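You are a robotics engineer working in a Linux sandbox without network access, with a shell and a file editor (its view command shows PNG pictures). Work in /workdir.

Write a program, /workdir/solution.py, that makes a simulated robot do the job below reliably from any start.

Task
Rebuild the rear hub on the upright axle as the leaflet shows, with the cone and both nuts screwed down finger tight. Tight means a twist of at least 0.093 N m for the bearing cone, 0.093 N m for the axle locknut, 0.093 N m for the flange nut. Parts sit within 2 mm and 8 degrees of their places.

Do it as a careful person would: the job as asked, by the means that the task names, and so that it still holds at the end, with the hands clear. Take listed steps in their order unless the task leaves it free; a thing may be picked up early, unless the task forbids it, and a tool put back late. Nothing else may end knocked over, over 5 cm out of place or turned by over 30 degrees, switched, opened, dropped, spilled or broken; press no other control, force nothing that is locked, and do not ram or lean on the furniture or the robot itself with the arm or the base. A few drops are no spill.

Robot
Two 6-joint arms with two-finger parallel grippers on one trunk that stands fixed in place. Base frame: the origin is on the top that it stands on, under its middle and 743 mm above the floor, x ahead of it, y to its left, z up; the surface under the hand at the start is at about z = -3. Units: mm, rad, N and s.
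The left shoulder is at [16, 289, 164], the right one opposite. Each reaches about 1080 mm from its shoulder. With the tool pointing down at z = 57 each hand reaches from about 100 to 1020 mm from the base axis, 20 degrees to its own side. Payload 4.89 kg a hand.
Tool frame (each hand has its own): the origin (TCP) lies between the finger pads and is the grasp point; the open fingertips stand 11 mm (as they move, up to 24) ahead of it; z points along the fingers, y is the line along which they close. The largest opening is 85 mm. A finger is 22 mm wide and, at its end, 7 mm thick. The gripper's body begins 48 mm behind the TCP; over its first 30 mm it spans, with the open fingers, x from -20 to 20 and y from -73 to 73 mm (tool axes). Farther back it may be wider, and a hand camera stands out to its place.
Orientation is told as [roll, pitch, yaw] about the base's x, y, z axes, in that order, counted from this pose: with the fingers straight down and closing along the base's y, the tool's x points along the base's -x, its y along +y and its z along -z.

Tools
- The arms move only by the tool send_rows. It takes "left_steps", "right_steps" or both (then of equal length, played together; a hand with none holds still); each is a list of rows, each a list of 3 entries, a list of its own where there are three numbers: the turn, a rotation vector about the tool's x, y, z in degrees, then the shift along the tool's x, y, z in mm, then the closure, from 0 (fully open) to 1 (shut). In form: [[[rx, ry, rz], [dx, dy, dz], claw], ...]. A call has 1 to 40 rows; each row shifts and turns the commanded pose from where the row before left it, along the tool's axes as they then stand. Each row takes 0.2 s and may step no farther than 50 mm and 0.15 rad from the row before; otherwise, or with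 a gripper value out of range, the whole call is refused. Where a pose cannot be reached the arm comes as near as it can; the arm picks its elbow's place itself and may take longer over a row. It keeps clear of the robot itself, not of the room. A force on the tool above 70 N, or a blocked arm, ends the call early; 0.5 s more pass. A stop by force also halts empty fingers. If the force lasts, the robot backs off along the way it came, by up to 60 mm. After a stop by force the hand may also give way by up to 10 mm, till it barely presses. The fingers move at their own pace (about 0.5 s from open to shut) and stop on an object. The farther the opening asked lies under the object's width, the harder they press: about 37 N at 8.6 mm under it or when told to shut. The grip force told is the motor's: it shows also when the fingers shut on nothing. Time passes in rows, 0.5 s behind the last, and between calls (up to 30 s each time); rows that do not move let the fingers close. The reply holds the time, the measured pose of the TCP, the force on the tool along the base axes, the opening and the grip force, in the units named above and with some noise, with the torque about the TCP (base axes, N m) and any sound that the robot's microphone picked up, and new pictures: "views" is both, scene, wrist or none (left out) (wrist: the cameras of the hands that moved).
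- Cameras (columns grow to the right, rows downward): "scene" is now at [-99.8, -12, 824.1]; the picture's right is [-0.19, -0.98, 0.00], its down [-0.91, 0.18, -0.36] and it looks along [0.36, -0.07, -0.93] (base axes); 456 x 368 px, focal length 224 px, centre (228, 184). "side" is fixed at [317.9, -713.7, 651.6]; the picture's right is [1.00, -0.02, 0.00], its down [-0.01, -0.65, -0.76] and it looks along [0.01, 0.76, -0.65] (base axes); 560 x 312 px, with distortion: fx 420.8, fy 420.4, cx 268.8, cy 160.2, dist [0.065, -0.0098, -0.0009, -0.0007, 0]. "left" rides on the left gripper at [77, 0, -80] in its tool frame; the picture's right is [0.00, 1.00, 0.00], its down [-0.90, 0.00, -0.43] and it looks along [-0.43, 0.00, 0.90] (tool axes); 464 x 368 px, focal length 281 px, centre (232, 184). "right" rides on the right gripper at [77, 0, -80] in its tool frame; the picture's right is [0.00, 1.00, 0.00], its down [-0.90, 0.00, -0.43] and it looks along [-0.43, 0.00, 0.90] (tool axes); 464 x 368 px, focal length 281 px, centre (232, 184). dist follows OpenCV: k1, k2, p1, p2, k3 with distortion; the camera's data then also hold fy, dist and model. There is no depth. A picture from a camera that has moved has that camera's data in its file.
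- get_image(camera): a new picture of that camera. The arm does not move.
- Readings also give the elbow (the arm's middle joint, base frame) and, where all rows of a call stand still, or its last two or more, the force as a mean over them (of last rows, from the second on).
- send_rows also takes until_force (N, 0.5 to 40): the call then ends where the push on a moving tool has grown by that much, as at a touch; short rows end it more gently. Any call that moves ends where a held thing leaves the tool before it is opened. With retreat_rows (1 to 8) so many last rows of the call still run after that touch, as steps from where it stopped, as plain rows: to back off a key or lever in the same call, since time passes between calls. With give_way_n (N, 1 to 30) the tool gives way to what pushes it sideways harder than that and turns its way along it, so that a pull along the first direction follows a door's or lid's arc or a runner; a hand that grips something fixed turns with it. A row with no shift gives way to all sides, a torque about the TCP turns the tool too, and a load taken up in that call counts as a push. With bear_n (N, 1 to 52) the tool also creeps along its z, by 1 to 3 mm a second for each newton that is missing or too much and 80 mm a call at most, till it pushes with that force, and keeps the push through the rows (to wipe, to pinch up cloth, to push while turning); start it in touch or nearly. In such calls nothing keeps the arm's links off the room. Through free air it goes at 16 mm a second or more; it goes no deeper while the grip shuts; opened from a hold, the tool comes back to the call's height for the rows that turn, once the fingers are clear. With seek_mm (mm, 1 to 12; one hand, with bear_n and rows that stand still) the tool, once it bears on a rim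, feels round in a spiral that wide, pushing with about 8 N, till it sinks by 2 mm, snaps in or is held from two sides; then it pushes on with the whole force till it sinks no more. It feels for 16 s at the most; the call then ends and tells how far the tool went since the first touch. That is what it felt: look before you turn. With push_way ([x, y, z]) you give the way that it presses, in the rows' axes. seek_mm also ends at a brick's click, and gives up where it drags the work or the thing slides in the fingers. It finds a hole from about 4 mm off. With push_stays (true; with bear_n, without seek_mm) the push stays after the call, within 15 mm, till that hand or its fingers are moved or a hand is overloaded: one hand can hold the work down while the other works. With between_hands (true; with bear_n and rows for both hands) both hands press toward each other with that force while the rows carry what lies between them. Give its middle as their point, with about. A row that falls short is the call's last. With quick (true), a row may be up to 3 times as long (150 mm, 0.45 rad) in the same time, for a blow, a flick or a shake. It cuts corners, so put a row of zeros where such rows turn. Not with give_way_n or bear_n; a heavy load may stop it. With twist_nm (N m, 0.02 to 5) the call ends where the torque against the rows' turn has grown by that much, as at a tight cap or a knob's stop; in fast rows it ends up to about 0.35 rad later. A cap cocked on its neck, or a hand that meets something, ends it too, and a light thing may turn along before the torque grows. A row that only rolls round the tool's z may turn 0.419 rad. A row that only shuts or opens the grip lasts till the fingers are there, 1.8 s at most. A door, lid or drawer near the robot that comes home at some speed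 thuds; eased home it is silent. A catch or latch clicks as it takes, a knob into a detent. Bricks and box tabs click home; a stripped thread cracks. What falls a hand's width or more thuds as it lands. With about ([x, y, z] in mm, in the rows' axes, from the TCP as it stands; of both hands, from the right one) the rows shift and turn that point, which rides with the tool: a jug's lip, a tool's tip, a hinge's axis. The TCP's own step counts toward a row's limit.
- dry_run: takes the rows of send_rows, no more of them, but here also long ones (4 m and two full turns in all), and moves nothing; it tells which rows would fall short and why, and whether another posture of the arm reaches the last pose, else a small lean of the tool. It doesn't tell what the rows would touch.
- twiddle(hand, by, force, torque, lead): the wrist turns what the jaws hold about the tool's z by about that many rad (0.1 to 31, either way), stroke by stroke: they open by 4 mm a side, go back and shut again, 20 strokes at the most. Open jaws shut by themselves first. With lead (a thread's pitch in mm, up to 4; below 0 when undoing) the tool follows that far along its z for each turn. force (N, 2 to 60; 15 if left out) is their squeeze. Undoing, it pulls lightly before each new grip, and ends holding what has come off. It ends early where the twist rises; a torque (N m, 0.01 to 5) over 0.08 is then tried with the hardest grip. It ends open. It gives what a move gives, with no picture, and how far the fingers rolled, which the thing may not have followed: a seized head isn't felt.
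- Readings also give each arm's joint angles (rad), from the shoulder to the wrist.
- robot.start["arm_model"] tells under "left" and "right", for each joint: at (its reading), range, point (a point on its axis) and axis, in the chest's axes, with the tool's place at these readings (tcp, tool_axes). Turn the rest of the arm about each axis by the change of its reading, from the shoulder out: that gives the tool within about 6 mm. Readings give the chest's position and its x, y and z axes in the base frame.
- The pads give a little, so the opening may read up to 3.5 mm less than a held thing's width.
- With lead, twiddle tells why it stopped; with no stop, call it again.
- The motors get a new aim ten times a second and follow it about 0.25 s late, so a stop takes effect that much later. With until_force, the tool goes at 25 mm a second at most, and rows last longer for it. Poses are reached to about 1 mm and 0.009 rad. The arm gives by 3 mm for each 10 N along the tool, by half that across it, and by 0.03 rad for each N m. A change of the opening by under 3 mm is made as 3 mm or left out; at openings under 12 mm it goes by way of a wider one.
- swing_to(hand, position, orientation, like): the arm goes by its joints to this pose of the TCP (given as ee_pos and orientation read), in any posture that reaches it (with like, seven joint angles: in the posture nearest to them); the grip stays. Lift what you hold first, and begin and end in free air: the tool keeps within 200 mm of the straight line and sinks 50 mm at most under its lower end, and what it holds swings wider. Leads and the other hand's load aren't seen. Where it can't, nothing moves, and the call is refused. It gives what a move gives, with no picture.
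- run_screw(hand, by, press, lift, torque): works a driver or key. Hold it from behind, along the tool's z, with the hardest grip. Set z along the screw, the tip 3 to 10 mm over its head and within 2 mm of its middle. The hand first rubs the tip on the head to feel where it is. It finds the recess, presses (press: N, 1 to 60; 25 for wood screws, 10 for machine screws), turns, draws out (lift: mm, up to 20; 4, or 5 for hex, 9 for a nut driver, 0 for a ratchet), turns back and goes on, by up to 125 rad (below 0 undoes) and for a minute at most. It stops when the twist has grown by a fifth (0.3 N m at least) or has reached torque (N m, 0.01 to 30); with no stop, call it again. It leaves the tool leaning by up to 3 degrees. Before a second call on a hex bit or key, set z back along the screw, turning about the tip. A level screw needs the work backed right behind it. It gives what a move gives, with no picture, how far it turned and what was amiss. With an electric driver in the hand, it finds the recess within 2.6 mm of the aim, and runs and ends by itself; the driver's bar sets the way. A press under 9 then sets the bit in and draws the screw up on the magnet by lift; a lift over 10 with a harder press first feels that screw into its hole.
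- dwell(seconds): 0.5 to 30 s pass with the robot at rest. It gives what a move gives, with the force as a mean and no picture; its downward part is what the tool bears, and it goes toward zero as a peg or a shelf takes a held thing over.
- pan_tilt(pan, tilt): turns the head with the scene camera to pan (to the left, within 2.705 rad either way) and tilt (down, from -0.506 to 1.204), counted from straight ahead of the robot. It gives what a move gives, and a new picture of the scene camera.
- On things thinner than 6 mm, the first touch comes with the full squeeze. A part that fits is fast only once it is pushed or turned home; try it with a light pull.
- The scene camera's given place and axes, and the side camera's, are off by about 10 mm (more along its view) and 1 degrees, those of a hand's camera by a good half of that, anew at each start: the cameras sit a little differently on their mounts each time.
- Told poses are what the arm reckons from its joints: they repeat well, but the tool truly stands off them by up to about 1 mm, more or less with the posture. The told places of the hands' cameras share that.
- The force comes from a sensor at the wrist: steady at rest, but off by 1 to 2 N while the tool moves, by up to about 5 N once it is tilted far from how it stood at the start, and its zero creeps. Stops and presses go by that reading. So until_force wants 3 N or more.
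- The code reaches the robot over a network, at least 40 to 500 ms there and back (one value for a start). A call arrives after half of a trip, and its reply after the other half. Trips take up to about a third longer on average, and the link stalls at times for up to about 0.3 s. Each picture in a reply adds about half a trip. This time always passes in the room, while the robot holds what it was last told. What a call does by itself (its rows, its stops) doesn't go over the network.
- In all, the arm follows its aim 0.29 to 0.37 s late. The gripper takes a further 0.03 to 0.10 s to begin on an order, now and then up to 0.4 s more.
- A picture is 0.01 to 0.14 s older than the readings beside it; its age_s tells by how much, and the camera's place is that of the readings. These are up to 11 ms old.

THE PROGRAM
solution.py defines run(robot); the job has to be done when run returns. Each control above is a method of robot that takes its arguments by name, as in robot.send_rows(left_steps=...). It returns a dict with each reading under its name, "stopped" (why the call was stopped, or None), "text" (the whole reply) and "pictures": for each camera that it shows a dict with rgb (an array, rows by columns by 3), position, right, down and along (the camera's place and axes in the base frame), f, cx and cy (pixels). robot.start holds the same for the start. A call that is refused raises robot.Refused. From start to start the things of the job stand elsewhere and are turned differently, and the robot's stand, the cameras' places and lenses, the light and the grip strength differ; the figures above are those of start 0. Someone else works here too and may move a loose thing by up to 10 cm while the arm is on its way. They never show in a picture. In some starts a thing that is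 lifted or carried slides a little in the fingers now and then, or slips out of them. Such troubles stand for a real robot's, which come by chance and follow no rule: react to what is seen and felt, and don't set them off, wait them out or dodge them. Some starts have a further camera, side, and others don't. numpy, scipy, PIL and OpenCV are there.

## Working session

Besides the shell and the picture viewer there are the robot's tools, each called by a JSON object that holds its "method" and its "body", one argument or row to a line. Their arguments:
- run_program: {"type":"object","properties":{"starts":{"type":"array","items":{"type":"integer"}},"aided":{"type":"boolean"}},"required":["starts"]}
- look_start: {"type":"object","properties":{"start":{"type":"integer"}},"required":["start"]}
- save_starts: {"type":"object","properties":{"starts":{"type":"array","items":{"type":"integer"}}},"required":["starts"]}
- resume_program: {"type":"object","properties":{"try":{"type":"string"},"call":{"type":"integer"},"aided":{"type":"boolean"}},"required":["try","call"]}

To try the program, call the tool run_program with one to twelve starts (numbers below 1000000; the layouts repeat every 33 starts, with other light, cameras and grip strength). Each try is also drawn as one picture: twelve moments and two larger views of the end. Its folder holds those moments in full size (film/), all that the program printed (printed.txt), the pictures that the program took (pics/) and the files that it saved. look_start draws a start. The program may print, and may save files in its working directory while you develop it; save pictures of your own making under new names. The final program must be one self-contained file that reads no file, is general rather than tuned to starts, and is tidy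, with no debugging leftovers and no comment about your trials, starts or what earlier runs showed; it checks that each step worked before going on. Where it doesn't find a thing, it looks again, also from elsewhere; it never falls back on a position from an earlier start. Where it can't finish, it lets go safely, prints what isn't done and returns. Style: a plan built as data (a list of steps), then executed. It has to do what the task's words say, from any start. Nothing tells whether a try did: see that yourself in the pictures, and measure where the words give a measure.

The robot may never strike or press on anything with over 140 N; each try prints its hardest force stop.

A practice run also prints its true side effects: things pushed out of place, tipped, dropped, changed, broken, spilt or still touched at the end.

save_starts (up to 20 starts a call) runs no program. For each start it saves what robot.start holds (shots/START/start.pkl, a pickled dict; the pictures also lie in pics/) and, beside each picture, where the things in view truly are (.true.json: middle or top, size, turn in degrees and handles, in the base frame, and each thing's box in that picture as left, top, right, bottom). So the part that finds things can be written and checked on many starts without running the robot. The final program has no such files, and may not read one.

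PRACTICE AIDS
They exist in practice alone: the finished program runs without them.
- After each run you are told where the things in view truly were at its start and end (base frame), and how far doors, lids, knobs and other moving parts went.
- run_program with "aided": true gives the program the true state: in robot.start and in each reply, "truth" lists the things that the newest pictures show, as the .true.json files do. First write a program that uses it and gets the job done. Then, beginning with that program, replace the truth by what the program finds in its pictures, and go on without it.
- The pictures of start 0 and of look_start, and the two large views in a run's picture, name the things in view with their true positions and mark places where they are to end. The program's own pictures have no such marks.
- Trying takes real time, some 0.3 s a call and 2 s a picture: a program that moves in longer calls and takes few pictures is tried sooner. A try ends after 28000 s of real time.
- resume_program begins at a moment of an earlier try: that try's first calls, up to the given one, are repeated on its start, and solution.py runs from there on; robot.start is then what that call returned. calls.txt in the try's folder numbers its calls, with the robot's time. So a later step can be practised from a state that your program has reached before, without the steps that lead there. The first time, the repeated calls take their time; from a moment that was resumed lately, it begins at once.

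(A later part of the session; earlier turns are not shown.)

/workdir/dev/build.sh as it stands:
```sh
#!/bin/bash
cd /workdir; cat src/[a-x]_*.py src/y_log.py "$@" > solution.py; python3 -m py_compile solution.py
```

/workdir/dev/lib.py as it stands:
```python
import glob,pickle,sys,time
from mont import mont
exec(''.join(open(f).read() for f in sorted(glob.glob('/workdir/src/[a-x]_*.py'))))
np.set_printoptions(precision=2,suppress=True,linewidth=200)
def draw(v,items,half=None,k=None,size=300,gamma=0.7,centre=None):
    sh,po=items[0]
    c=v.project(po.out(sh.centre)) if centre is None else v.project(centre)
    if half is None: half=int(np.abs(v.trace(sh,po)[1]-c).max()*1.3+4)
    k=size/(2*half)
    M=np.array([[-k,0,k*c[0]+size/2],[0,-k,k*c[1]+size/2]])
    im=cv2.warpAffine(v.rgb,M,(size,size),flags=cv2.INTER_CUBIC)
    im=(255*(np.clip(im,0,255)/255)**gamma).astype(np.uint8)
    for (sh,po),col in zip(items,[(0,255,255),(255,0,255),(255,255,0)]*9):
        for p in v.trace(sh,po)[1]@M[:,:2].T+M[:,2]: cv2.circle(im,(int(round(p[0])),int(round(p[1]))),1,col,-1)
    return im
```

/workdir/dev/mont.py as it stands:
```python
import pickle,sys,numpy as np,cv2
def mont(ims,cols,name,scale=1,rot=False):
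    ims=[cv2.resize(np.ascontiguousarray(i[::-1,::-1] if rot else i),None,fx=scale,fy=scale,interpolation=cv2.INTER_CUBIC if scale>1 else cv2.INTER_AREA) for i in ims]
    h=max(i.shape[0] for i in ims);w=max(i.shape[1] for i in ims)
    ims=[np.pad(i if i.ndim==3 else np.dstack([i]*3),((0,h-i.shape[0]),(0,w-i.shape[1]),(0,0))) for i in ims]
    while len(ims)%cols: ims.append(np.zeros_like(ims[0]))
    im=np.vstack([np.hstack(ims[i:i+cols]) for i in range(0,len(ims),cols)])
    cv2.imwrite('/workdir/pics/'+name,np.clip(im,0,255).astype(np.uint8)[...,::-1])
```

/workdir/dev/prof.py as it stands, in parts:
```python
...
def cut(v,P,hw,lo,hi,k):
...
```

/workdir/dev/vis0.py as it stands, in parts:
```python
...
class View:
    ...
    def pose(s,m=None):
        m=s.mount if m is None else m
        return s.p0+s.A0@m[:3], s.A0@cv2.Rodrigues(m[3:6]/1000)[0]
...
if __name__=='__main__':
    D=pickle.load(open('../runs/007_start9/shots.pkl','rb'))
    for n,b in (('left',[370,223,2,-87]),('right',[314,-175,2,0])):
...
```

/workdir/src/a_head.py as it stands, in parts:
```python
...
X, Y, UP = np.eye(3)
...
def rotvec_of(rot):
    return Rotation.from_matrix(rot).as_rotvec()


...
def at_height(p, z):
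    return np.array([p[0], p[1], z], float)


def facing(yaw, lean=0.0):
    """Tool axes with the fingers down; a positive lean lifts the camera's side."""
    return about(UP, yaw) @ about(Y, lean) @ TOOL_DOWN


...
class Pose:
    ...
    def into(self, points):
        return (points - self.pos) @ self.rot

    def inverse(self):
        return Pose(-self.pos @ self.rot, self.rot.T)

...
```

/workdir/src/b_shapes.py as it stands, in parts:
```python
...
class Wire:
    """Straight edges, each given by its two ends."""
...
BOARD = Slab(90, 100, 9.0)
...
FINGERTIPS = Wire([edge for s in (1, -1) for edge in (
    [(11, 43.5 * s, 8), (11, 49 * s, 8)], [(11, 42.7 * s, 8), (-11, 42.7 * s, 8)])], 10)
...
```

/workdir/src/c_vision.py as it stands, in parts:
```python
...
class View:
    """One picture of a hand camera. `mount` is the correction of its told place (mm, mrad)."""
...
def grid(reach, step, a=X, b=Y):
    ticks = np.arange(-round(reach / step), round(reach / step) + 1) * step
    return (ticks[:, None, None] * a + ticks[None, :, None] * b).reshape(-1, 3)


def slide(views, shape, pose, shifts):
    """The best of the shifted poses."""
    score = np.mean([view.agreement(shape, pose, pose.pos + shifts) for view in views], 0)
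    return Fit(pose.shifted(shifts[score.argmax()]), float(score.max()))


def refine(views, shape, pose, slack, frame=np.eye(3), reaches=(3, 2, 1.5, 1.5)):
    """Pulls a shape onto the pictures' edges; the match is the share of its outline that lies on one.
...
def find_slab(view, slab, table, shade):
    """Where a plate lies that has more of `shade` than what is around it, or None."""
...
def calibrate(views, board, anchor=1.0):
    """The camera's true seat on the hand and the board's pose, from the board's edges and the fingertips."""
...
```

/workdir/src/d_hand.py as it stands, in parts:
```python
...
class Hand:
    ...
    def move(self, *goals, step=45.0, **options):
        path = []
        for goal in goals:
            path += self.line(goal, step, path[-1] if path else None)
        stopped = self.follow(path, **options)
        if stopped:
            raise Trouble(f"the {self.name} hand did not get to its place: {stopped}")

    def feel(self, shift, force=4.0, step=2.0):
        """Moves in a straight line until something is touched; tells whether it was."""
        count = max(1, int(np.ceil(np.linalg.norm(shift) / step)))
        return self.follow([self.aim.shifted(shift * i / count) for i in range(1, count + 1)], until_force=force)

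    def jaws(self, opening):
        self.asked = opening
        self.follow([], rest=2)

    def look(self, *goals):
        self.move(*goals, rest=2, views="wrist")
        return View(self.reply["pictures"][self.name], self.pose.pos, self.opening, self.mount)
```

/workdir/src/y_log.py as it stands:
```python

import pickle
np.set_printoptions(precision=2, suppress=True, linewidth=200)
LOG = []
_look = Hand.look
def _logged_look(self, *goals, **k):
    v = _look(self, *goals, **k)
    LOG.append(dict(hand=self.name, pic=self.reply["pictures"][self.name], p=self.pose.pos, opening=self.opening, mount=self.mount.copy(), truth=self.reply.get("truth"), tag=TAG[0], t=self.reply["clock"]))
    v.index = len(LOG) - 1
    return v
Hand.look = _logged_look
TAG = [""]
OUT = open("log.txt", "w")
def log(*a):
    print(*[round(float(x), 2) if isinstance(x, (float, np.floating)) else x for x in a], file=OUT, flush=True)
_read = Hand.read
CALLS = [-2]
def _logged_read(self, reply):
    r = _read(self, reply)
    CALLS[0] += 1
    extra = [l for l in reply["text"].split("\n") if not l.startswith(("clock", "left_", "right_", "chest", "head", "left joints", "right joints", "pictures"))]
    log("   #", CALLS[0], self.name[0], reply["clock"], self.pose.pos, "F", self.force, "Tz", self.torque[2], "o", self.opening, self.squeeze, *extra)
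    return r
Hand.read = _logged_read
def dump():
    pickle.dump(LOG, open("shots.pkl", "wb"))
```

```bash
cd /workdir; d=$(ls -d runs/* | tail -1); grep -v '^   #.* o [0-9.]* [0-9.]*$' $d/log.txt | cut -c1-250
```

```text
mount [-3.94  0.14 -3.39 -9.33 -2.84  0.27] [340.6  149.9   14.34] -11.33 0.89
mount [ -3.37  -3.18   2.58 -10.56  -4.36  -0.08] [340.54 149.94   7.66] -11.35 0.89
axle [296.43 -59.48 199.98] 0.78 plate [296.96 -61.7   14.66]
===== seal
part [-0.16  0.49  0.45] 0.49
feel None
held [ 0.58  0.39 20.89]
in hand [-0.22  0.49 20.89] 0.37
in hand [ 0.25  0.76 20.89] 0.32
axle again [-0.07  0.09  0.  ] 0.73
err [-0.27  0.1  -4.47]
err [-0.17 -0.1  -3.37]
err [-0.07 -0.1  -1.17]
enter None [-0.27  0.3   4.43]
down None [ 0.13  0.3  54.43]
   # 28 l 70.2 [296.9 -59.9 165.2] F [0.1 0.2 0.1] Tz 0.0 o 39.2 0.1 heard: thud
dust seal [ 1.57  1.48 52.34] 12 -98.0 [46.34 59.34]
axle stand [  0.57  -0.52 101.34] 0 -100.0 [  0.34 201.34]
===== cage
part [-0.06  0.5   0.11] 0.4
feel None
held [ 0.13  0.7  21.43]
in hand [ 0.19  0.6  21.43] 0.43
in hand [ 0.18  0.85 21.43] 0.41
axle again [0.18 0.09 0.  ] 0.72
err [-0.05 -0.1  -4.93]
err [-0.35 -0.1  -3.73]
err [ 0.75  0.6  -1.53]
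enter None [0.45 0.9  4.97]
down None [ 0.15  0.5  54.87]
   # 48 l 110.6 [296.4 -60.1 165.3] F [-0.5 -0.5  0.1] Tz 0.02 o 35.5 0.0 heard: thud
ball cage [ 0.57  0.48 58.34] 12 -102.0 [52.34 64.34]
dust seal [ 1.57  1.48 52.34] 12 -98.0 [46.34 58.34]
axle stand [  0.57  -0.52 101.34] 0 -100.0 [  0.34 201.34]
===== shell
part [-0.98  0.87  0.81] 0.45
feel None
held [ 0.02  0.78 96.03]
in hand [ 0.23  0.33 96.03] 0.35
in hand [ 0.01  0.43 96.03] 0.33
axle again [-0.21 -0.04  0.  ] 0.19
err [ 0.3  -0.36 -5.43]
err [-0.3   0.44 -2.63]
err [ 0.4   0.04 -1.83]
enter None [-0.    0.24  4.67]
down None [ -0.4    0.64 136.57]
hub shell [ 0.57 -1.52 94.34] 0 -104.0 [ 54.34 135.34]
ball cage [ 0.57 -0.52 58.34] 12 -101.0 [52.34 64.34]
dust seal [ 1.57  1.48 52.34] 12 -97.0 [46.34 58.34]
axle stand [  0.57  -0.52 101.34] 0 -100.0 [  0.34 201.34]
===== shim
part [-0.57  0.56  0.69] 0.61
feel None
held [ 0.09  1.12 18.85]
in hand [ 0.06  1.14 18.84] 0.63
in hand [-0.05  0.63 18.84] 0.5
axle again [-0.64  0.12  0.  ] 0.52
err [ 0.68  0.35 -5.61]
err [-0.42 -0.15 -2.31]
err [-0.42 -0.15 -2.31]
enter None [-0.32 -0.05  4.09]
down None [-0.02  0.05 53.99]
hub shell [ 0.57 -1.52 94.34] 0 -104.0 [ 54.34 135.34]
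wide shim [  0.57  -1.52 125.34] 0 -103.0 [124.34 127.34]
ball cage [ 0.57 -0.52 58.34] 12 -101.0 [52.34 64.34]
dust seal [ 1.57  1.48 52.34] 12 -97.0 [46.34 58.34]
axle stand [  0.57  -0.52 101.34] 0 -100.0 [  0.34 201.34]
===== freehub
part [-1.8   1.06 -0.37] 0.43
feel None
held [-0.5   1.16 42.6 ]
in hand [-0.97  0.67 42.6 ] 0.43
in hand [-1.1   0.11 42.6 ] 0.37
axle again [-2.    0.03  0.  ] 0.46
err [-0.45  0.3  -4.86]
err [ 0.25 -0.5  -3.16]
err [-0.35  0.2  -1.76]
enter None [0.05 0.1  4.74]
   # 107 l 234.6 [295.6 -59.8 225.7] F [ 0.2  0.1 -1.2] Tz 0.0 o 34.5 21.3 stopped in row 8 (left hand): the force on the tool changed by as much as was asked; the commanded pose now lies on the row's line, as far along as the tool got
down stopped in row 8 (left hand): the force on the tool changed by as much as was asked; the commanded pose now lies on the row's line, as far along as the tool got [ 0.35  0.5  15.54]
hub shell [ 0.57 -1.52 94.34] 0 -104.0 [ 54.34 134.34]
freehub body [  1.57  -1.52 144.34] 0 71.0 [126.34 162.34]
wide shim [  1.57  -1.52 125.34] 0 -103.0 [124.34 126.34]
ball cage [ 0.57 -0.52 58.34] 14 -101.0 [51.34 65.34]
dust seal [ 1.57  1.48 51.34] 14 -96.0 [45.34 58.34]
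axle stand [  0.57  -0.52 101.34] 0 -100.0 [  0.34 201.34]
mount [  2.98 -29.07  68.25   8.34   7.3   23.17] [ 266.77 -261.34  -68.65] -9.17 0.99
mount [  3.86  -2.1  -14.33  -7.53  19.78 -42.06] [ 271.07 -268.82   -2.68] -5.47 0.46
axle [288.93 -56.79 202.49] 0.29 plate [288.74 -58.19   4.32]
===== cage
part [2.29 4.39 0.01] 0.33
   # 125 r 284.6 [ 341.  -203.1   30.5] F [-0.2  0.1  1. ] Tz 0.01 o 40.0 0.1 stopped in row 5 (right hand): the force on the tool changed by as much as was asked; the commanded pose now lies on the row's line, as far along as the tool got
feel stopped in row 5 (right hand): the force on the tool changed by as much as was asked; the commanded pose now lies on the row's line, as far along as the tool got
held [ 1.79  0.48 26.58]
in hand [ 1.94  0.26 26.58] 0.22
in hand [ 2.24  0.45 26.58] 0.23
axle again [-0.48  0.07  0.  ] 0.32
err [-0.39 -0.17 -5.32]
err [-0.49  0.03 -3.32]
err [ 0.41  0.33 -1.32]
   # 135 r 301.4 [290.4 -57.1 216. ] F [-0.7  0.1  0.7] Tz 0.02 o 25.2 20.6 stopped in row 8 (right hand): the force on the tool changed by as much as was asked; the commanded pose now lies on the row's line, as far along as the tool got
enter stopped in row 8 (right hand): the force on the tool changed by as much as was asked; the commanded pose now lies on the row's line, as far along as the tool got [0.31 0.13 1.38]
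   # 137 r 304.0 [290.4 -57.1 216. ] F [-0.4 -0.1  0.3] Tz 0.02 o 36.5 0.1 heard: thud
===== cone
part [ 2.29  4.96 -0.  ] 0.29
feel None
held [ 0.34 -0.68 35.09]
in hand [-1.1   0.74 35.09] 0.23
in hand [ 0.24  0.55 35.09] 0.13
axle again [-0.63 -0.11  0.  ] 0.28
err [ 0.17 -0.43 -4.51]
err [-0.13 -0.23 -3.41]
err [-0.03 -0.23 -1.21]
   # 154 r 334.2 [288.7 -56.6 223. ] F [-1.1  0.1  0.4] Tz 0.01 o 19.2 22.0 stopped in row 9 (right hand): the force on the tool changed by as much as was asked; the commanded pose now lies on the row's line, as far along as the tool got
enter stopped in row 9 (right hand): the force on the tool changed by as much as was asked; the commanded pose now lies on the row's line, as far along as the tool got [ 0.64 -0.23  2.89]
STATE [3.858649017806872, -2.1006270058627776, -14.3259555396968, -7.53396508237753, 19.782359332819226, -42.05759472724063] [288.930353057956, -56.79427536659563, 130.8024524284584] [271.06940026726534, -268.81617501499676, -2.6840804642610365] -5.4
```

```bash
cd /workdir/dev; cat >> lib.py <<'E'
def rundir(n): return glob.glob(f'/workdir/runs/{n:03d}_*')[0]
def load(n): return pickle.load(open(rundir(n)+'/shots.pkl','rb'))
def mk(s,m=None): return View(s['pic'],s['p'],s['opening'],s['mount'] if m is None else m)
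def bright(im): return (255*(im/255.)**0.7).astype(np.uint8)
E
sed -n 12,40p ../runs/009_start5/log.txt | grep '#' | cut -c1-120; grep -A12 '= cage\|= shell\|= shim\|= freeh' ../runs/009_start5/log.txt | grep -B1 held; python3 -c "
from lib import *
S=load(9)
print([(i,s['tag']) for i,s in enumerate(S) if i==0 or S[i-1]['tag']!=s['tag'] or S[i-1]['hand']!=s['hand']])
mont([bright(S[i]['pic']['rgb'][40:320,92:372]) for i in (9,10,11,12,13,17,19,20,23,24,25,27,31,38,40,41)],6,'a.png',1.15,True)
"
```

```text
   # 8 l 29.3 [308.8 186.5 260.2] F [-0.4  0.2  0. ] Tz -0.02 o 85.2 0.0
   # 9 l 32.5 [296.4 -92.3 244.9] F [ 0.4  0.3 -0.1] Tz -0.01 o 85.2 0.1
   # 10 l 34.4 [296.7 -32.1 244.7] F [ 0.4 -0.9  0.2] Tz 0.0 o 85.2 0.1
   # 11 l 36.9 [278.   92.4 259.3] F [ 0.1 -0.5  0.1] Tz 0.0 o 85.2 0.1
   # 12 l 39.5 [274.1  72.9  70.7] F [-0.3  0.3  0.3] Tz 0.0 o 85.2 0.0
   # 13 l 41.1 [282.2 111.5  69.7] F [-0.7  0.   0.5] Tz 0.0 o 85.2 0.0
   # 14 l 42.6 [277.6  92.4  51.3] F [0.3 0.8 0.3] Tz 0.0 o 43.5 0.0
   # 15 l 44.2 [277.4  92.5  37. ] F [0.6 0.  0.2] Tz 0.01 o 43.5 0.0
   # 16 l 45.6 [278.5  93.1  37. ] F [0.2 0.1 0.1] Tz 0.01 o 28.8 17.5
   # 17 l 47.6 [277.9  92.7  57.2] F [-0.4 -0.2 -0.9] Tz -0.02 o 28.8 17.3
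   # 18 l 49.2 [277.6  92.6  96.8] F [-0.1  0.2 -0.5] Tz 0.0 o 28.8 17.0
   # 19 l 52.9 [296.5 -60.4 248.5] F [ 0.4  0.5 -0.1] Tz 0.0 o 28.8 16.7
   # 20 l 54.1 [296.5 -60.5 226. ] F [0.6 0.3 0.9] Tz 0.02 o 28.8 17.4
   # 21 l 55.3 [297.3 -59.7 224. ] F [-0.1 -0.8  0.9] Tz 0.01 o 28.8 17.5
   # 22 l 56.5 [297.2 -59.5 222.9] F [-0.5 -0.4  0.6] Tz 0.0 o 28.8 17.3
   # 23 l 57.7 [297.1 -59.5 220.7] F [0.1 0.  0.1] Tz 0.0 o 28.8 17.5
   # 24 l 58.9 [297.1 -59.5 220.7] F [0.1 0.  0.1] Tz 0.0 o 28.8 17.1
   # 25 l 61.6 [297.3 -59.9 215.1] F [ 0.1  0.2 -0.1] Tz 0.01 o 28.8 17.1
   # 36 l 85.6 [291.1 157.6  37.2] F [-0.3  0.2  0.3] Tz 0.01 o 25.2 21.5
held [ 0.13  0.7  21.43]
--
   # 56 l 125.3 [395.4 200.2 104.5] F [-0.9 -0.3  0.4] Tz 0.01 o 18.5 18.1
held [ 0.02  0.78 96.03]
--
   # 77 l 175.3 [304.6 227.9  35.2] F [-0.2  0.   0.9] Tz 0.01 o 36.5 21.4
held [ 0.09  1.12 18.85]
--
   # 97 l 216.0 [160.5 106.1  40.9] F [0.2 0.1 0. ] Tz 0.02 o 34.5 21.6
held [-0.5   1.16 42.6 ]
--
   # 126 r 286.0 [ 341.3 -203.1   31.9] F [-1.3 -0.3  2.8] Tz 0.01 o 25.2 21.4
held [ 1.79  0.48 26.58]
[(0, ''), (7, 'seal'), (14, 'cage'), (21, 'shell'), (28, 'shim'), (35, 'freehub'), (42, 'freehub'), (49, 'cage'), (56, 'cone')]
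```

View /workdir/pics/a.png

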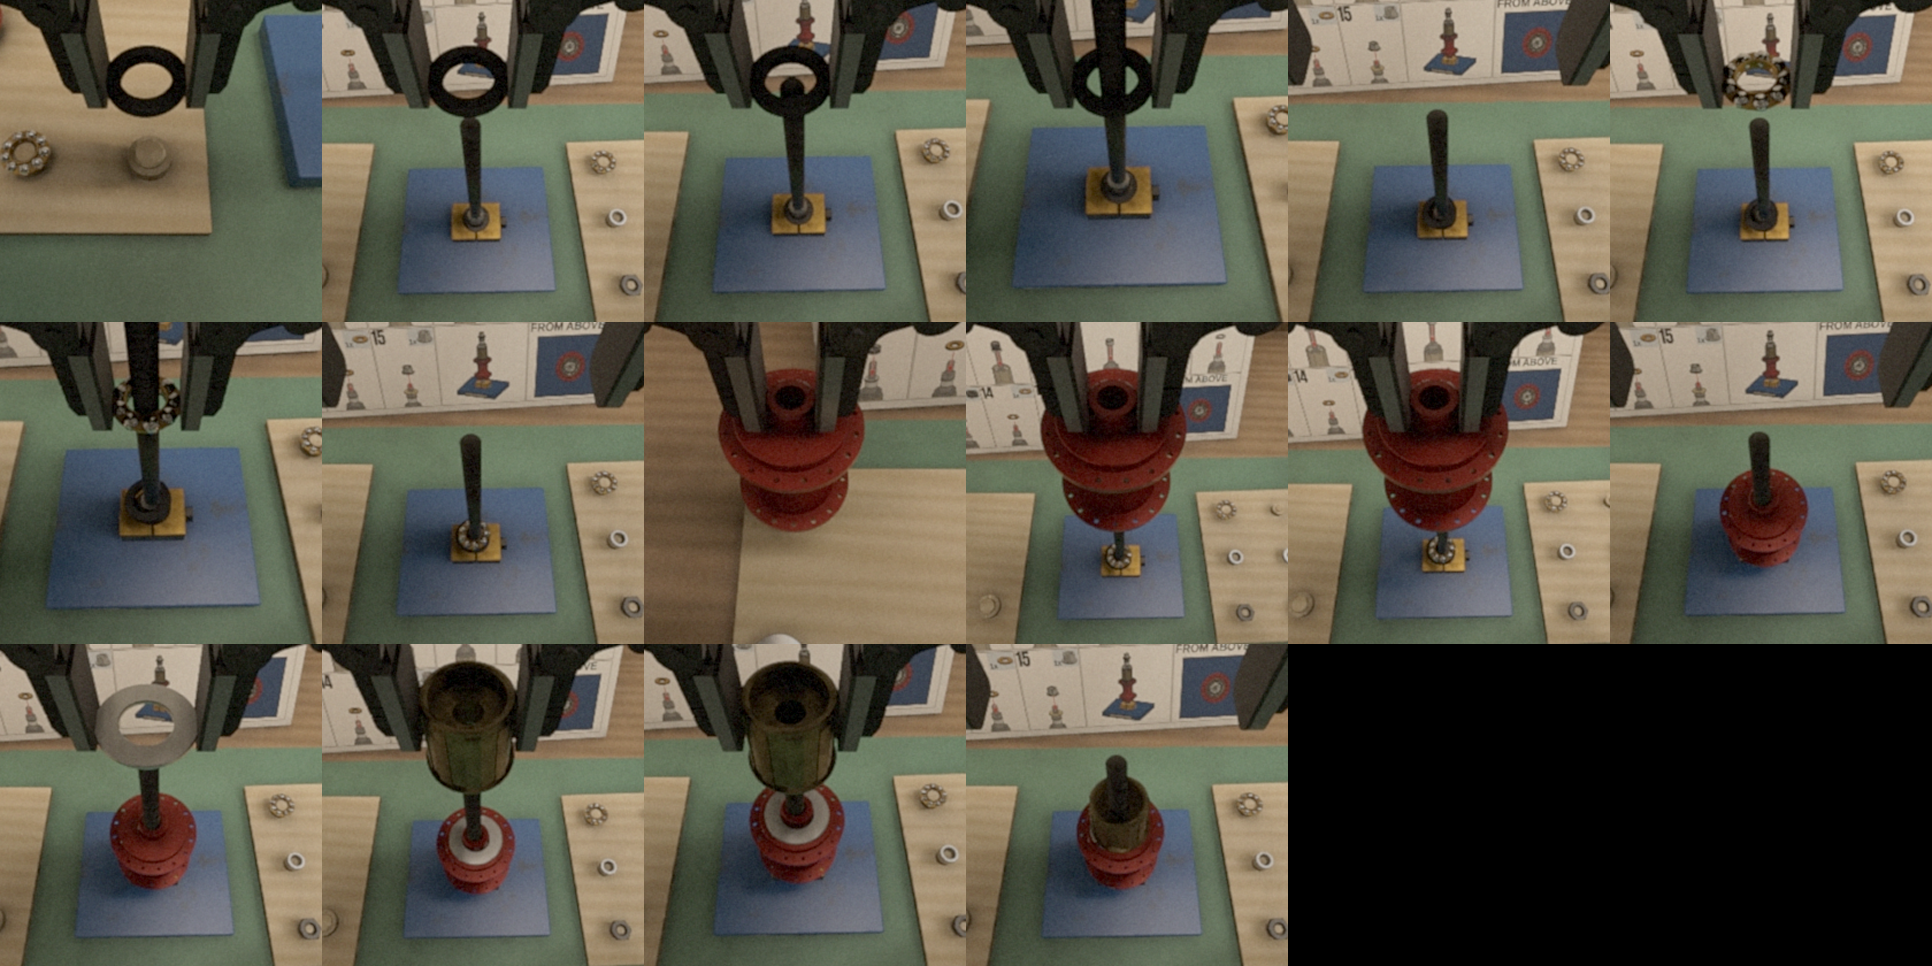

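```bash
cd /workdir/dev; cat > t2.py <<'E'
from lib import *
S=load(9)
def fingers(V,o,z0):
    out=[]
    for s in (1,-1):
        W=Wire([[(11,(o/2+0.8)*s,z0),(11,(o/2+6)*s,z0)],[(11,o/2*s,z0),(-11,o/2*s,z0)]],12)
        pts=[]
        for v in V:
            f=slide([v],W,v.tool,grid(3,0.25,v.tool.rot[:,1],v.tool.rot[:,2]))
            f=refine([v],W,f.pose,[0,3,3,0,0,0],v.tool.rot); pts.append(v.tool.into(f.pose.pos)+[0,s*o/2,z0])
        out+=[np.median(pts,0),np.std(pts,0)]
    return out
for name,idx in (('left',range(0,7)),('right',range(42,49))):
    for an in (0.1,0.3,1):
        V=[mk(S[i],np.zeros(6)) for i in idx]
        b=find_slab(V[0],BOARD,-5,paleness).pose
        m,f=calibrate(V[:5],b,an); print(name,an,m,f.pose.pos,f.pose.yaw,f.match)
        V=[mk(S[i],m) for i in idx]
        print(*fingers(V,85.2,8))
        print(np.array([np.r_[g.pose.pos-f.pose.pos,g.match] for v in V for g in [refine([v],BOARD,f.pose,[3,3,3,0,0,1])]]).T)
D=pickle.load(open('../runs/007_start9/shots.pkl','rb'))
from prof import cut
import vis0
v=vis0.View(D['right'][15],np.array([-0.68,-0.78,-2.76,-5.54,-2.22,-7.97]))
w=vis0.View(D['right'][13],np.array([-0.68,-0.78,-2.76,-5.54,-2.22,-7.97]))
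mont([cut(v,[337.3,25.7,-7.5],25,15,60,12),cut(w,[337.3,25.7,-7.5],10,160,205,12),draw(V[2],[(FINGERTIPS,V[2].tool)],20,size=540,centre=V[2].tool.out([5,44,8]))],3,'a.png')
E
python3 t2.py
```

```text
left 0.1 [ -4.    -2.81   2.2  -10.08  -2.59  -0.12] [340.57 149.91   8.12] -11.309276395561332 0.8918247313039106
[ 0.   41.6  10.02] [0.   0.81 1.65] [  0.   -41.16  10.54] [0.   0.59 0.93]
[[ 0.1  -0.05  0.04 -0.09  0.01  0.55  0.47]
 [ 0.04  0.1  -0.03 -0.03 -0.03  0.2   0.13]
 [ 0.2  -0.14 -0.06 -0.13  0.03  0.3   0.38]
 [ 0.89  0.92  0.88  0.89  0.9   0.99  0.91]]
left 0.3 [ -4.06  -3.35   1.75 -12.1   -2.3   -0.83] [340.52 149.92   8.52] -11.269726986868942 0.8815676091393753
[ 0.   40.27 10.14] [0.   1.08 2.01] [ -0.   -41.09  10.46] [0.   0.5  0.61]
[[ 0.22 -0.01  0.05 -0.03 -0.15  0.34  0.31]
 [ 0.1   0.11 -0.05 -0.08 -0.01  0.11  0.07]
 [ 0.48 -0.09 -0.08 -0.16  0.06  0.47  0.54]
 [ 0.89  0.92  0.88  0.89  0.89  0.99  0.91]]
left 1 [ -4.3   -4.39   0.4  -16.75  -1.91   0.43] [340.52 149.88   9.8 ] -11.343860011987529 0.8255882925073451
[ 0.   40.85  7.7 ] [0.   1.18 2.26] [ -0.   -41.1   10.75] [0.   2.05 2.6 ]
[[ 0.45 -0.02  0.01 -0.01 -0.65  0.48  0.4 ]
 [ 0.11  0.14 -0.02 -0.06 -0.02 -0.2  -0.15]
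 [ 1.12  0.02 -0.1  -0.21  0.06  1.07  1.12]
 [ 0.88  0.91  0.87  0.88  0.87  0.99  0.91]]
right 0.1 [ 3.12  2.9  -1.19  4.93  6.55 24.85] [ 266.81 -261.25    8.21] -9.274585729623553 0.9825785405908971
[ 0.   41.35 10.89] [0.   1.76 1.94] [  0.   -42.12  10.87] [0.   1.71 0.65]
[[ 0.17  0.03 -0.   -0.11  0.01 -0.99 -0.9 ]
 [-0.23  0.2   0.08  0.03 -0.1   0.05 -0.09]
 [-0.17  0.19 -0.2   0.01 -0.01  0.06  0.2 ]
 [ 0.99  1.    1.    0.99  0.99  0.99  0.99]]
right 0.3 [ 3.42  2.25 -2.18  1.88  5.29 26.87] [ 266.76 -261.25    9.19] -9.409858033012165 0.9697041822886502
[ 0.   41.1   9.59] [0.   1.87 2.64] [  0.  -42.1  11. ] [0.   2.26 2.19]
[[ 0.16  0.11  0.04 -0.05 -0.14 -1.41 -1.5 ]
 [-0.27  0.23  0.12  0.03 -0.12  0.18  0.1 ]
 [-0.01  0.13 -0.26  0.03  0.03  0.15  0.34]
 [ 0.99  0.99  0.99  0.98  0.98  0.99  0.99]]
right 1 [ 3.36  1.62 -2.97 -0.7   6.11 23.6 ] [ 266.72 -261.27    9.81] -9.229382675246471 0.9222881185019465
[-0.   41.6   9.89] [0.   2.16 2.64] [ -0.   -41.85  10.93] [0.   1.83 2.29]
[[ 0.71  0.08  0.   -0.01 -0.5  -0.88 -0.8 ]
 [-0.2   0.23  0.07 -0.04 -0.02  0.14  0.12]
 [ 0.32  0.2  -0.18  0.18  0.19  0.43  0.68]
 [ 0.98  0.99  0.98  0.98  0.96  0.99  0.99]]
```

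View /workdir/pics/a.png

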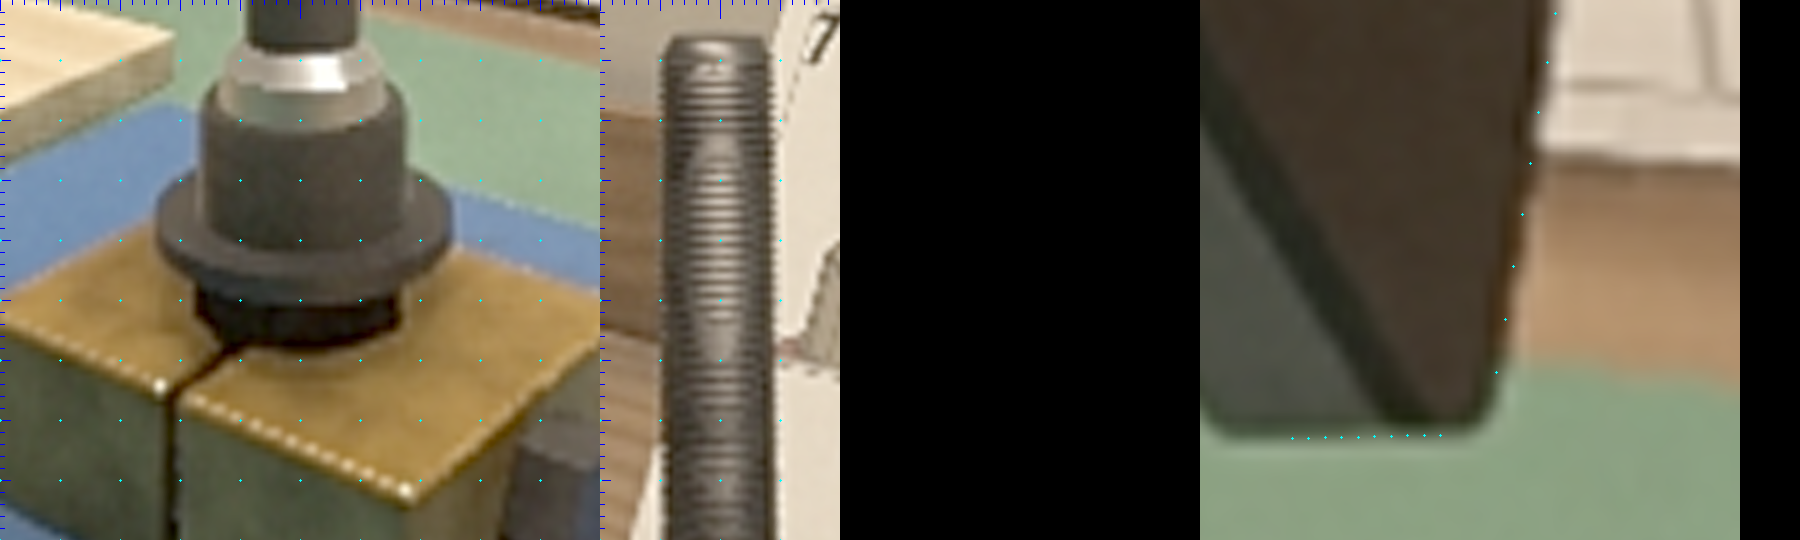

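```bash
cd /workdir; cat > dev/e2.py <<'E'

def run(robot):
  try:
    L,Rh=Hand(robot,'left',1),Hand(robot,'right',-1)
    park=lambda h:h.move(Pose(at_height(h.aim.pos,350),facing(0)),Pose(np.array([330,h.side*400,350.]),facing(0)))
    park(Rh); L.move(Pose(at_height(L.aim.pos,350),facing(0)))
    for h in (L,Rh):
        sg=h.side; TAG[0]='over'
        V=[h.look(Pose(np.array([230,sg*150,330.]),facing(0)))]
        b=find_slab(V[0],BOARD,-5,paleness).pose
        TAG[0]='roll'
        for yaw in (-70,0,70): V.append(h.look(Pose(at_height(b.pos,240),facing(yaw))))
        TAG[0]='lean'
        V.append(h.look(Pose(at_height(b.pos-70*X,200),facing(0,-25))))
        V.append(h.look(Pose(at_height(b.pos+40*X,170),facing(0,20))))
        h.mount,f=calibrate(V,b,0.03); log(h.mount,f.pose.pos)
        TAG[0]='fing'
        spot=f.pose.out([-10,-35,0] if sg>0 else [-30,-34,0])
        h.look(Pose(spot+UP*70,facing(0)))
        h.jaws(30); h.look()
        h.move(Pose(spot+UP*30,facing(0))); h.feel(-UP*12,4,0.7); log('touch',h.pose.pos[2]-f.pose.pos[2],h.force[2])
        h.asked=85; h.move(Pose(spot+UP*120,facing(0)))
        for goal in (Pose(np.array([60,sg*200,30.]),facing(0)),Pose(np.array([200,sg*250,30.]),facing(0,-60)),Pose(np.array([300,sg*250,130.]),facing(0))):
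            st=h.aim.inverse()@goal
            r=robot.dry_run(**{h.name+'_steps':[[np.degrees(rotvec_of(st.rot)).tolist(),st.pos.tolist(),0]]}); log({k:v for k,v in r.items() if k not in('truth','pictures')})
        park(h)
  finally: dump()
E
dev/build.sh dev/e2.py
```

```text
(no output)
```

{"method": "run_program", "body": {
  "starts": [0,7,22,26,27],
  "aided": true
}}

```text
start 0: the program ran to its end; ended at 88 s after 34 calls; force stops 0; side effects: none; picture: runs/010_start0/film.png
truly, at the start (base frame, mm): hub shell middle [311.0, 278.0, 46.0], turned -88.0 degrees; freehub body middle [160.0, 234.0, 20.0], turned -156.0 degrees; wide shim middle [216.0, 284.0, 15.0], turned -88.0 degrees; ball cage middle [219.0, 212.0, 17.0], turned -88.0 degrees; dust seal middle [222.0, 146.0, 17.0], turned -88.0 degrees; ball cage middle [326.0, -140.0, 17.0], turned -93.0 degrees; dust seal middle [319.0, -276.0, 17.0], turned -93.0 degrees; axle spacer middle [266.0, -137.0, 18.0], turned -93.0 degrees; thin washer middle [263.0, -205.0, 15.0], turned -93.0 degrees; thin washer middle [259.0, -272.0, 15.0], turned -93.0 degrees; serrated washer middle [203.0, -201.0, 15.0], turned -93.0 degrees; bearing cone middle [153.0, -285.0, 6.0], turned 117.0 degrees; axle locknut middle [206.0, -134.0, 17.0], turned -93.0 degrees; flange nut middle [199.0, -269.0, 20.0], turned -93.0 degrees; hub leaflet middle [549.0, 45.0, 130.0], turned -94.0 degrees; club jersey middle [408.0, -478.0, 33.0], its own corners (two of the hem, then the upper outer ends) [[327.0, -477.0, -1.0], [402.0, -455.0, -1.0], [428.0, -576.0, -2.0], [344.0, -408.0, 0.0]], the middle of its top edge [502.0, -527.0, -1.0], 17% lying open
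truly, at the end (base frame, mm): hub shell middle [311.0, 278.0, 46.0], turned -88.0 degrees; freehub body middle [160.0, 234.0, 20.0], turned -156.0 degrees; wide shim middle [216.0, 284.0, 15.0], turned -88.0 degrees; ball cage middle [219.0, 212.0, 17.0], turned -88.0 degrees; dust seal middle [222.0, 146.0, 17.0], turned -88.0 degrees; ball cage middle [326.0, -140.0, 17.0], turned -93.0 degrees; dust seal middle [319.0, -276.0, 17.0], turned -93.0 degrees; axle spacer middle [266.0, -137.0, 18.0], turned -93.0 degrees; thin washer middle [263.0, -205.0, 15.0], turned -93.0 degrees; thin washer middle [259.0, -272.0, 15.0], turned -93.0 degrees; serrated washer middle [203.0, -201.0, 15.0], turned -93.0 degrees; bearing cone middle [153.0, -285.0, 6.0], turned 117.0 degrees; axle locknut middle [206.0, -134.0, 17.0], turned -93.0 degrees; flange nut middle [199.0, -269.0, 20.0], turned -93.0 degrees; club jersey middle [408.0, -478.0, 33.0], its own corners (two of the hem, then the upper outer ends) [[327.0, -477.0, -1.0], [402.0, -455.0, -1.0], [428.0, -576.0, -2.0], [344.0, -408.0, 0.0]], the middle of its top edge [502.0, -527.0, -1.0], 17% lying open; red towel middle [255.0, 556.0, 13.0], its own corners [[295.0, 500.0, -2.0], [346.0, 578.0, -2.0], [164.0, 580.0, -2.0], [191.0, 421.0, -2.0]], 35% lying open

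start 7: the program ran to its end; ended at 88 s after 34 calls; force stops 0; side effects: none; picture: runs/010_start7/film.png
truly, at the start (base frame, mm): hub shell middle [390.0, 308.0, 47.0], turned 40.0 degrees; freehub body middle [415.0, 132.0, 25.0], turned -175.0 degrees; wide shim middle [309.0, 306.0, 16.0], turned -97.0 degrees; ball cage middle [300.0, 234.0, 19.0], turned -97.0 degrees; dust seal middle [292.0, 169.0, 18.0], turned -97.0 degrees; ball cage middle [354.0, -118.0, 19.0], turned -98.0 degrees; dust seal middle [334.0, -253.0, 18.0], turned -98.0 degrees; axle spacer middle [295.0, -110.0, 19.0], turned -98.0 degrees; thin washer middle [285.0, -177.0, 16.0], turned -98.0 degrees; thin washer middle [275.0, -244.0, 16.0], turned -98.0 degrees; serrated washer middle [226.0, -169.0, 17.0], turned -103.0 degrees; bearing cone middle [224.0, -167.0, 27.0], turned -149.0 degrees; axle locknut middle [235.0, -101.0, 18.0], turned -98.0 degrees; flange nut middle [216.0, -236.0, 21.0], turned -98.0 degrees; hub leaflet middle [558.0, -9.0, 131.0], turned -102.0 degrees; club jersey middle [371.0, -478.0, 34.0], its own corners (two of the hem, then the upper outer ends) [[291.0, -464.0, 0.0], [369.0, -455.0, 0.0], [375.0, -578.0, -1.0], [320.0, -398.0, 1.0]], the middle of its top edge [456.0, -542.0, 0.0], 17% lying open
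truly, at the end (base frame, mm): hub shell middle [390.0, 308.0, 47.0], turned 40.0 degrees; freehub body middle [415.0, 132.0, 25.0], turned -175.0 degrees; wide shim middle [309.0, 306.0, 16.0], turned -97.0 degrees; ball cage middle [300.0, 234.0, 19.0], turned -97.0 degrees; dust seal middle [292.0, 169.0, 18.0], turned -97.0 degrees; ball cage middle [354.0, -118.0, 19.0], turned -98.0 degrees; dust seal middle [334.0, -253.0, 18.0], turned -98.0 degrees; axle spacer middle [295.0, -110.0, 19.0], turned -98.0 degrees; thin washer middle [285.0, -177.0, 16.0], turned -98.0 degrees; thin washer middle [275.0, -244.0, 16.0], turned -98.0 degrees; serrated washer middle [226.0, -169.0, 17.0], turned -103.0 degrees; bearing cone middle [224.0, -167.0, 27.0], turned -149.0 degrees; axle locknut middle [235.0, -101.0, 18.0], turned -98.0 degrees; flange nut middle [216.0, -236.0, 21.0], turned -98.0 degrees; club jersey middle [371.0, -478.0, 34.0], its own corners (two of the hem, then the upper outer ends) [[291.0, -464.0, 0.0], [369.0, -455.0, 0.0], [375.0, -578.0, -1.0], [320.0, -398.0, 1.0]], the middle of its top edge [456.0, -542.0, 0.0], 17% lying open; red towel middle [393.0, 567.0, 14.0], its own corners [[423.0, 505.0, -1.0], [487.0, 573.0, -1.0], [307.0, 606.0, -1.0], [307.0, 444.0, -1.0]], 35% lying open

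start 22: the program crashed; ended at 72 s after 28 calls; force stops 0; side effects: none; picture: runs/010_start22/film.png
truly, at the start (base frame, mm): hub shell middle [317.0, 270.0, 41.0], turned 62.0 degrees; freehub body middle [408.0, 276.0, 15.0], turned 150.0 degrees; wide shim middle [252.0, 285.0, 10.0], turned -97.0 degrees; ball cage middle [243.0, 213.0, 12.0], turned -97.0 degrees; dust seal middle [234.0, 148.0, 11.0], turned -97.0 degrees; ball cage middle [330.0, -161.0, 12.0], turned -100.0 degrees; dust seal middle [306.0, -295.0, 11.0], turned -100.0 degrees; axle spacer middle [270.0, -150.0, 13.0], turned -100.0 degrees; thin washer middle [259.0, -217.0, 10.0], turned -100.0 degrees; thin washer middle [247.0, -284.0, 10.0], turned -100.0 degrees; serrated washer middle [200.0, -207.0, 10.0], turned -100.0 degrees; bearing cone middle [147.0, -213.0, 0.0], turned -177.0 degrees; axle locknut middle [211.0, -140.0, 12.0], turned -100.0 degrees; flange nut middle [188.0, -274.0, 14.0], turned -100.0 degrees; hub leaflet middle [545.0, -25.0, 124.0], turned -87.0 degrees; club jersey middle [372.0, -501.0, 27.0], its own corners (two of the hem, then the upper outer ends) [[291.0, -494.0, -7.0], [368.0, -478.0, -7.0], [384.0, -600.0, -7.0], [314.0, -426.0, -5.0]], the middle of its top edge [462.0, -557.0, -7.0], 17% lying open
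truly, at the end (base frame, mm): hub shell middle [317.0, 270.0, 41.0], turned 62.0 degrees; freehub body middle [408.0, 276.0, 15.0], turned 150.0 degrees; wide shim middle [252.0, 285.0, 10.0], turned -97.0 degrees; ball cage middle [243.0, 213.0, 12.0], turned -97.0 degrees; dust seal middle [234.0, 148.0, 11.0], turned -97.0 degrees; ball cage middle [330.0, -161.0, 12.0], turned -100.0 degrees; dust seal middle [306.0, -295.0, 11.0], turned -100.0 degrees; axle spacer middle [270.0, -150.0, 13.0], turned -100.0 degrees; thin washer middle [259.0, -217.0, 10.0], turned -100.0 degrees; thin washer middle [247.0, -284.0, 10.0], turned -100.0 degrees; serrated washer middle [200.0, -207.0, 10.0], turned -100.0 degrees; bearing cone middle [147.0, -213.0, 0.0], turned -177.0 degrees; axle locknut middle [211.0, -140.0, 12.0], turned -100.0 degrees; flange nut middle [188.0, -274.0, 14.0], turned -100.0 degrees; nut board middle [259.0, -217.0, 2.0], turned -100.0 degrees; axle stand middle [276.0, -7.0, 92.0], turned -92.0 degrees
Traceback (most recent call last):
  File "solution.py", line 522, in run
    h.move(Pose(spot+UP*30,facing(0))); h.feel(-UP*12,4,0.7); log('touch',h.pose.pos[2]-f.pose.pos[2],h.force[2])
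    ~~~~~~^^^^^^^^^^^^^^^^^^^^^^^^^^^^
  File "solution.py", line 460, in move
    raise Trouble(f"the {self.name} hand did not get to its place: {stopped}")
<run_path>.Trouble: the right hand did not get to its place: fell short

start 26: the program crashed; ended at 64 s after 23 calls; force stops 0; side effects: none; picture: runs/010_start26/film.png
truly, at the start (base frame, mm): hub shell middle [336.0, 159.0, 42.0], turned -94.0 degrees; freehub body middle [138.0, 26.0, 11.0], turned -100.0 degrees; wide shim middle [242.0, 176.0, 11.0], turned -94.0 degrees; ball cage middle [237.0, 104.0, 14.0], turned -94.0 degrees; dust seal middle [233.0, 38.0, 13.0], turned -94.0 degrees; ball cage middle [327.0, -247.0, 14.0], turned -95.0 degrees; dust seal middle [315.0, -383.0, 13.0], turned -95.0 degrees; axle spacer middle [268.0, -242.0, 14.0], turned -95.0 degrees; thin washer middle [262.0, -309.0, 11.0], turned -95.0 degrees; thin washer middle [255.0, -377.0, 11.0], turned -95.0 degrees; serrated washer middle [202.0, -304.0, 12.0], turned -95.0 degrees; bearing cone middle [354.0, -21.0, 2.0], turned 170.0 degrees; axle locknut middle [208.0, -236.0, 13.0], turned -95.0 degrees; flange nut middle [196.0, -372.0, 16.0], turned -95.0 degrees; club jersey middle [347.0, -603.0, 29.0], its own corners (two of the hem, then the upper outer ends) [[267.0, -593.0, -5.0], [344.0, -580.0, -5.0], [357.0, -703.0, -6.0], [292.0, -526.0, -4.0]], the middle of its top edge [436.0, -662.0, -5.0], 17% lying open; hub leaflet middle [503.0, -140.0, 126.0], turned -89.0 degrees
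truly, at the end (base frame, mm): hub shell middle [336.0, 159.0, 42.0], turned -94.0 degrees; freehub body middle [138.0, 26.0, 11.0], turned -100.0 degrees; wide shim middle [242.0, 176.0, 11.0], turned -94.0 degrees; ball cage middle [237.0, 104.0, 14.0], turned -94.0 degrees; dust seal middle [233.0, 38.0, 13.0], turned -94.0 degrees; ball cage middle [327.0, -247.0, 14.0], turned -95.0 degrees; dust seal middle [315.0, -383.0, 13.0], turned -95.0 degrees; axle spacer middle [268.0, -242.0, 14.0], turned -95.0 degrees; thin washer middle [262.0, -309.0, 11.0], turned -95.0 degrees; thin washer middle [255.0, -377.0, 11.0], turned -95.0 degrees; serrated washer middle [202.0, -304.0, 12.0], turned -95.0 degrees; bearing cone middle [354.0, -21.0, 2.0], turned 170.0 degrees; axle locknut middle [208.0, -236.0, 13.0], turned -95.0 degrees; flange nut middle [196.0, -372.0, 16.0], turned -95.0 degrees; nut board middle [262.0, -309.0, 3.0], turned -95.0 degrees; axle stand middle [268.0, -107.0, 94.0], turned -94.0 degrees
Traceback (most recent call last):
  File "solution.py", line 515, in run
    V.append(h.look(Pose(at_height(b.pos-70*X,200),facing(0,-25))))
             ~~~~~~^^^^^^^^^^^^^^^^^^^^^^^^^^^^^^^^^^^^^^^^^^^^^^^
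  File "solution.py", line 482, in _logged_look
    v = _look(self, *goals, **k)
  File "solution.py", line 472, in look
    self.move(*goals, rest=2, views="wrist")
    ~~~~~~~~~^^^^^^^^^^^^^^^^^^^^^^^^^^^^^^^
  File "solution.py", line 460, in move
    raise Trouble(f"the {self.name} hand did not get to its place: {stopped}")
<run_path>.Trouble: the right hand did not get to its place: fell short

start 27: the program crashed; ended at 75 s after 25 calls; force stops 0; side effects: none; picture: runs/010_start27/film.png
truly, at the start (base frame, mm): hub shell middle [383.0, 208.0, 41.0], turned 69.0 degrees; freehub body middle [116.0, 88.0, 10.0], turned 51.0 degrees; wide shim middle [286.0, 225.0, 10.0], turned -103.0 degrees; ball cage middle [271.0, 155.0, 12.0], turned -103.0 degrees; dust seal middle [256.0, 91.0, 11.0], turned -103.0 degrees; ball cage middle [299.0, -206.0, 12.0], turned -108.0 degrees; dust seal middle [257.0, -336.0, 11.0], turned -108.0 degrees; axle spacer middle [242.0, -188.0, 13.0], turned -108.0 degrees; thin washer middle [221.0, -253.0, 10.0], turned -108.0 degrees; thin washer middle [200.0, -318.0, 10.0], turned -108.0 degrees; serrated washer middle [164.0, -234.0, 10.0], turned -108.0 degrees; bearing cone middle [320.0, -312.0, 1.0], turned 59.0 degrees; axle locknut middle [185.0, -170.0, 12.0], turned -108.0 degrees; flange nut middle [143.0, -299.0, 14.0], turned -108.0 degrees; hub leaflet middle [483.0, -63.0, 124.0], turned -102.0 degrees; shell board middle [320.0, 146.0, 2.0], turned -103.0 degrees
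truly, at the end (base frame, mm): hub shell middle [383.0, 208.0, 41.0], turned 69.0 degrees; freehub body middle [116.0, 88.0, 10.0], turned 51.0 degrees; wide shim middle [286.0, 225.0, 10.0], turned -103.0 degrees; ball cage middle [271.0, 155.0, 12.0], turned -103.0 degrees; dust seal middle [256.0, 91.0, 11.0], turned -103.0 degrees; ball cage middle [299.0, -206.0, 12.0], turned -108.0 degrees; dust seal middle [257.0, -336.0, 11.0], turned -108.0 degrees; axle spacer middle [242.0, -188.0, 13.0], turned -108.0 degrees; thin washer middle [221.0, -253.0, 10.0], turned -108.0 degrees; thin washer middle [200.0, -318.0, 10.0], turned -108.0 degrees; serrated washer middle [164.0, -234.0, 10.0], turned -108.0 degrees; bearing cone middle [320.0, -312.0, 1.0], turned 59.0 degrees; axle locknut middle [185.0, -170.0, 12.0], turned -108.0 degrees; flange nut middle [143.0, -299.0, 14.0], turned -108.0 degrees; nut board middle [221.0, -253.0, 2.0], turned -108.0 degrees; axle stand middle [269.0, -58.0, 92.0], turned -103.0 degrees
Traceback (most recent call last):
  File "solution.py", line 520, in run
    h.look(Pose(spot+UP*70,facing(0)))
    ~~~~~~^^^^^^^^^^^^^^^^^^^^^^^^^^^^
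  File "solution.py", line 482, in _logged_look
    v = _look(self, *goals, **k)
  File "solution.py", line 472, in look
    self.move(*goals, rest=2, views="wrist")
    ~~~~~~~~~^^^^^^^^^^^^^^^^^^^^^^^^^^^^^^^
  File "solution.py", line 460, in move
    raise Trouble(f"the {self.name} hand did not get to its place: {stopped}")
<run_path>.Trouble: the right hand did not get to its place: fell short
```

```bash
cd /workdir; ls -d runs/* | tail -5; d=$(ls -d runs/* | tail -1); grep -v '^   #' $d/log.txt | cut -c1-900 | head -5; grep -h touch runs/01*/log.txt | grep -v text
```

```text
runs/010_start0
runs/010_start22
runs/010_start26
runs/010_start27
runs/010_start7
[  6.37  -2.02  -1.4    1.43   0.17 -15.29] [349.76 231.08   7.13]
touch 23.67 0.1
{'stopped': None, 'text': "left hand would fall short: row 1 (row 1: the arm would meet the robot's body; short by 62.0 mm and 0.0 rad; no clear posture reaches the last pose from here; it does with the tool turned by [0.192, 0.192, 0.0] rad about the base axes)", 'left hand would fall short': "row 1 (row 1: the arm would meet the robot's body; short by 62.0 mm and 0.0 rad; no clear posture reaches the last pose from here; it does with the tool turned by [0.192, 0.192, 0.0] rad about the base axes)"}
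{'stopped': None, 'text': "left hand would fall short: row 1 (row 1: the arm would meet the robot's body; short by 107.0 mm and 0.646 rad; no clear posture reaches the last pose from here; it does with the tool turned by [0.087, 0.192, 0.157] rad about the base axes)", 'left hand would fall short': "row 1 (row 1: the arm would meet the robot's body; short by 107.0 mm and 0.646 rad; no clear posture reaches the last pose from here; it does with the tool turned by [0.087, 0.192, 0.157] rad about the base axes)"}
{'stopped': None, 'text': 'every row is in reach', 'every row is in reach': ''}
touch 24.29 0.6
touch 24.35 0.5
touch 23.68 1.1
touch 24.49 0.8
touch 24.44 -0.3
touch 23.67 0.1
touch 24.19 0.8
```

```bash
cd /workdir/dev; python3 -c "
from lib import *
D=[pickle.load(open(f'../shots/{s}/start.pkl','rb')) for s in range(40)]
for s in (11,): print(D[s]['pictures']['scene']['position'],D[s]['pictures']['scene']['along'],D[s]['pictures']['scene']['f'])
mont([d['pictures']['scene']['rgb'] for d in D[12:40]],7,'a.png',0.62)
"
```

```text
[ 411.1 -969.1  377.9] [-0.01  0.96 -0.27] 505.5
```

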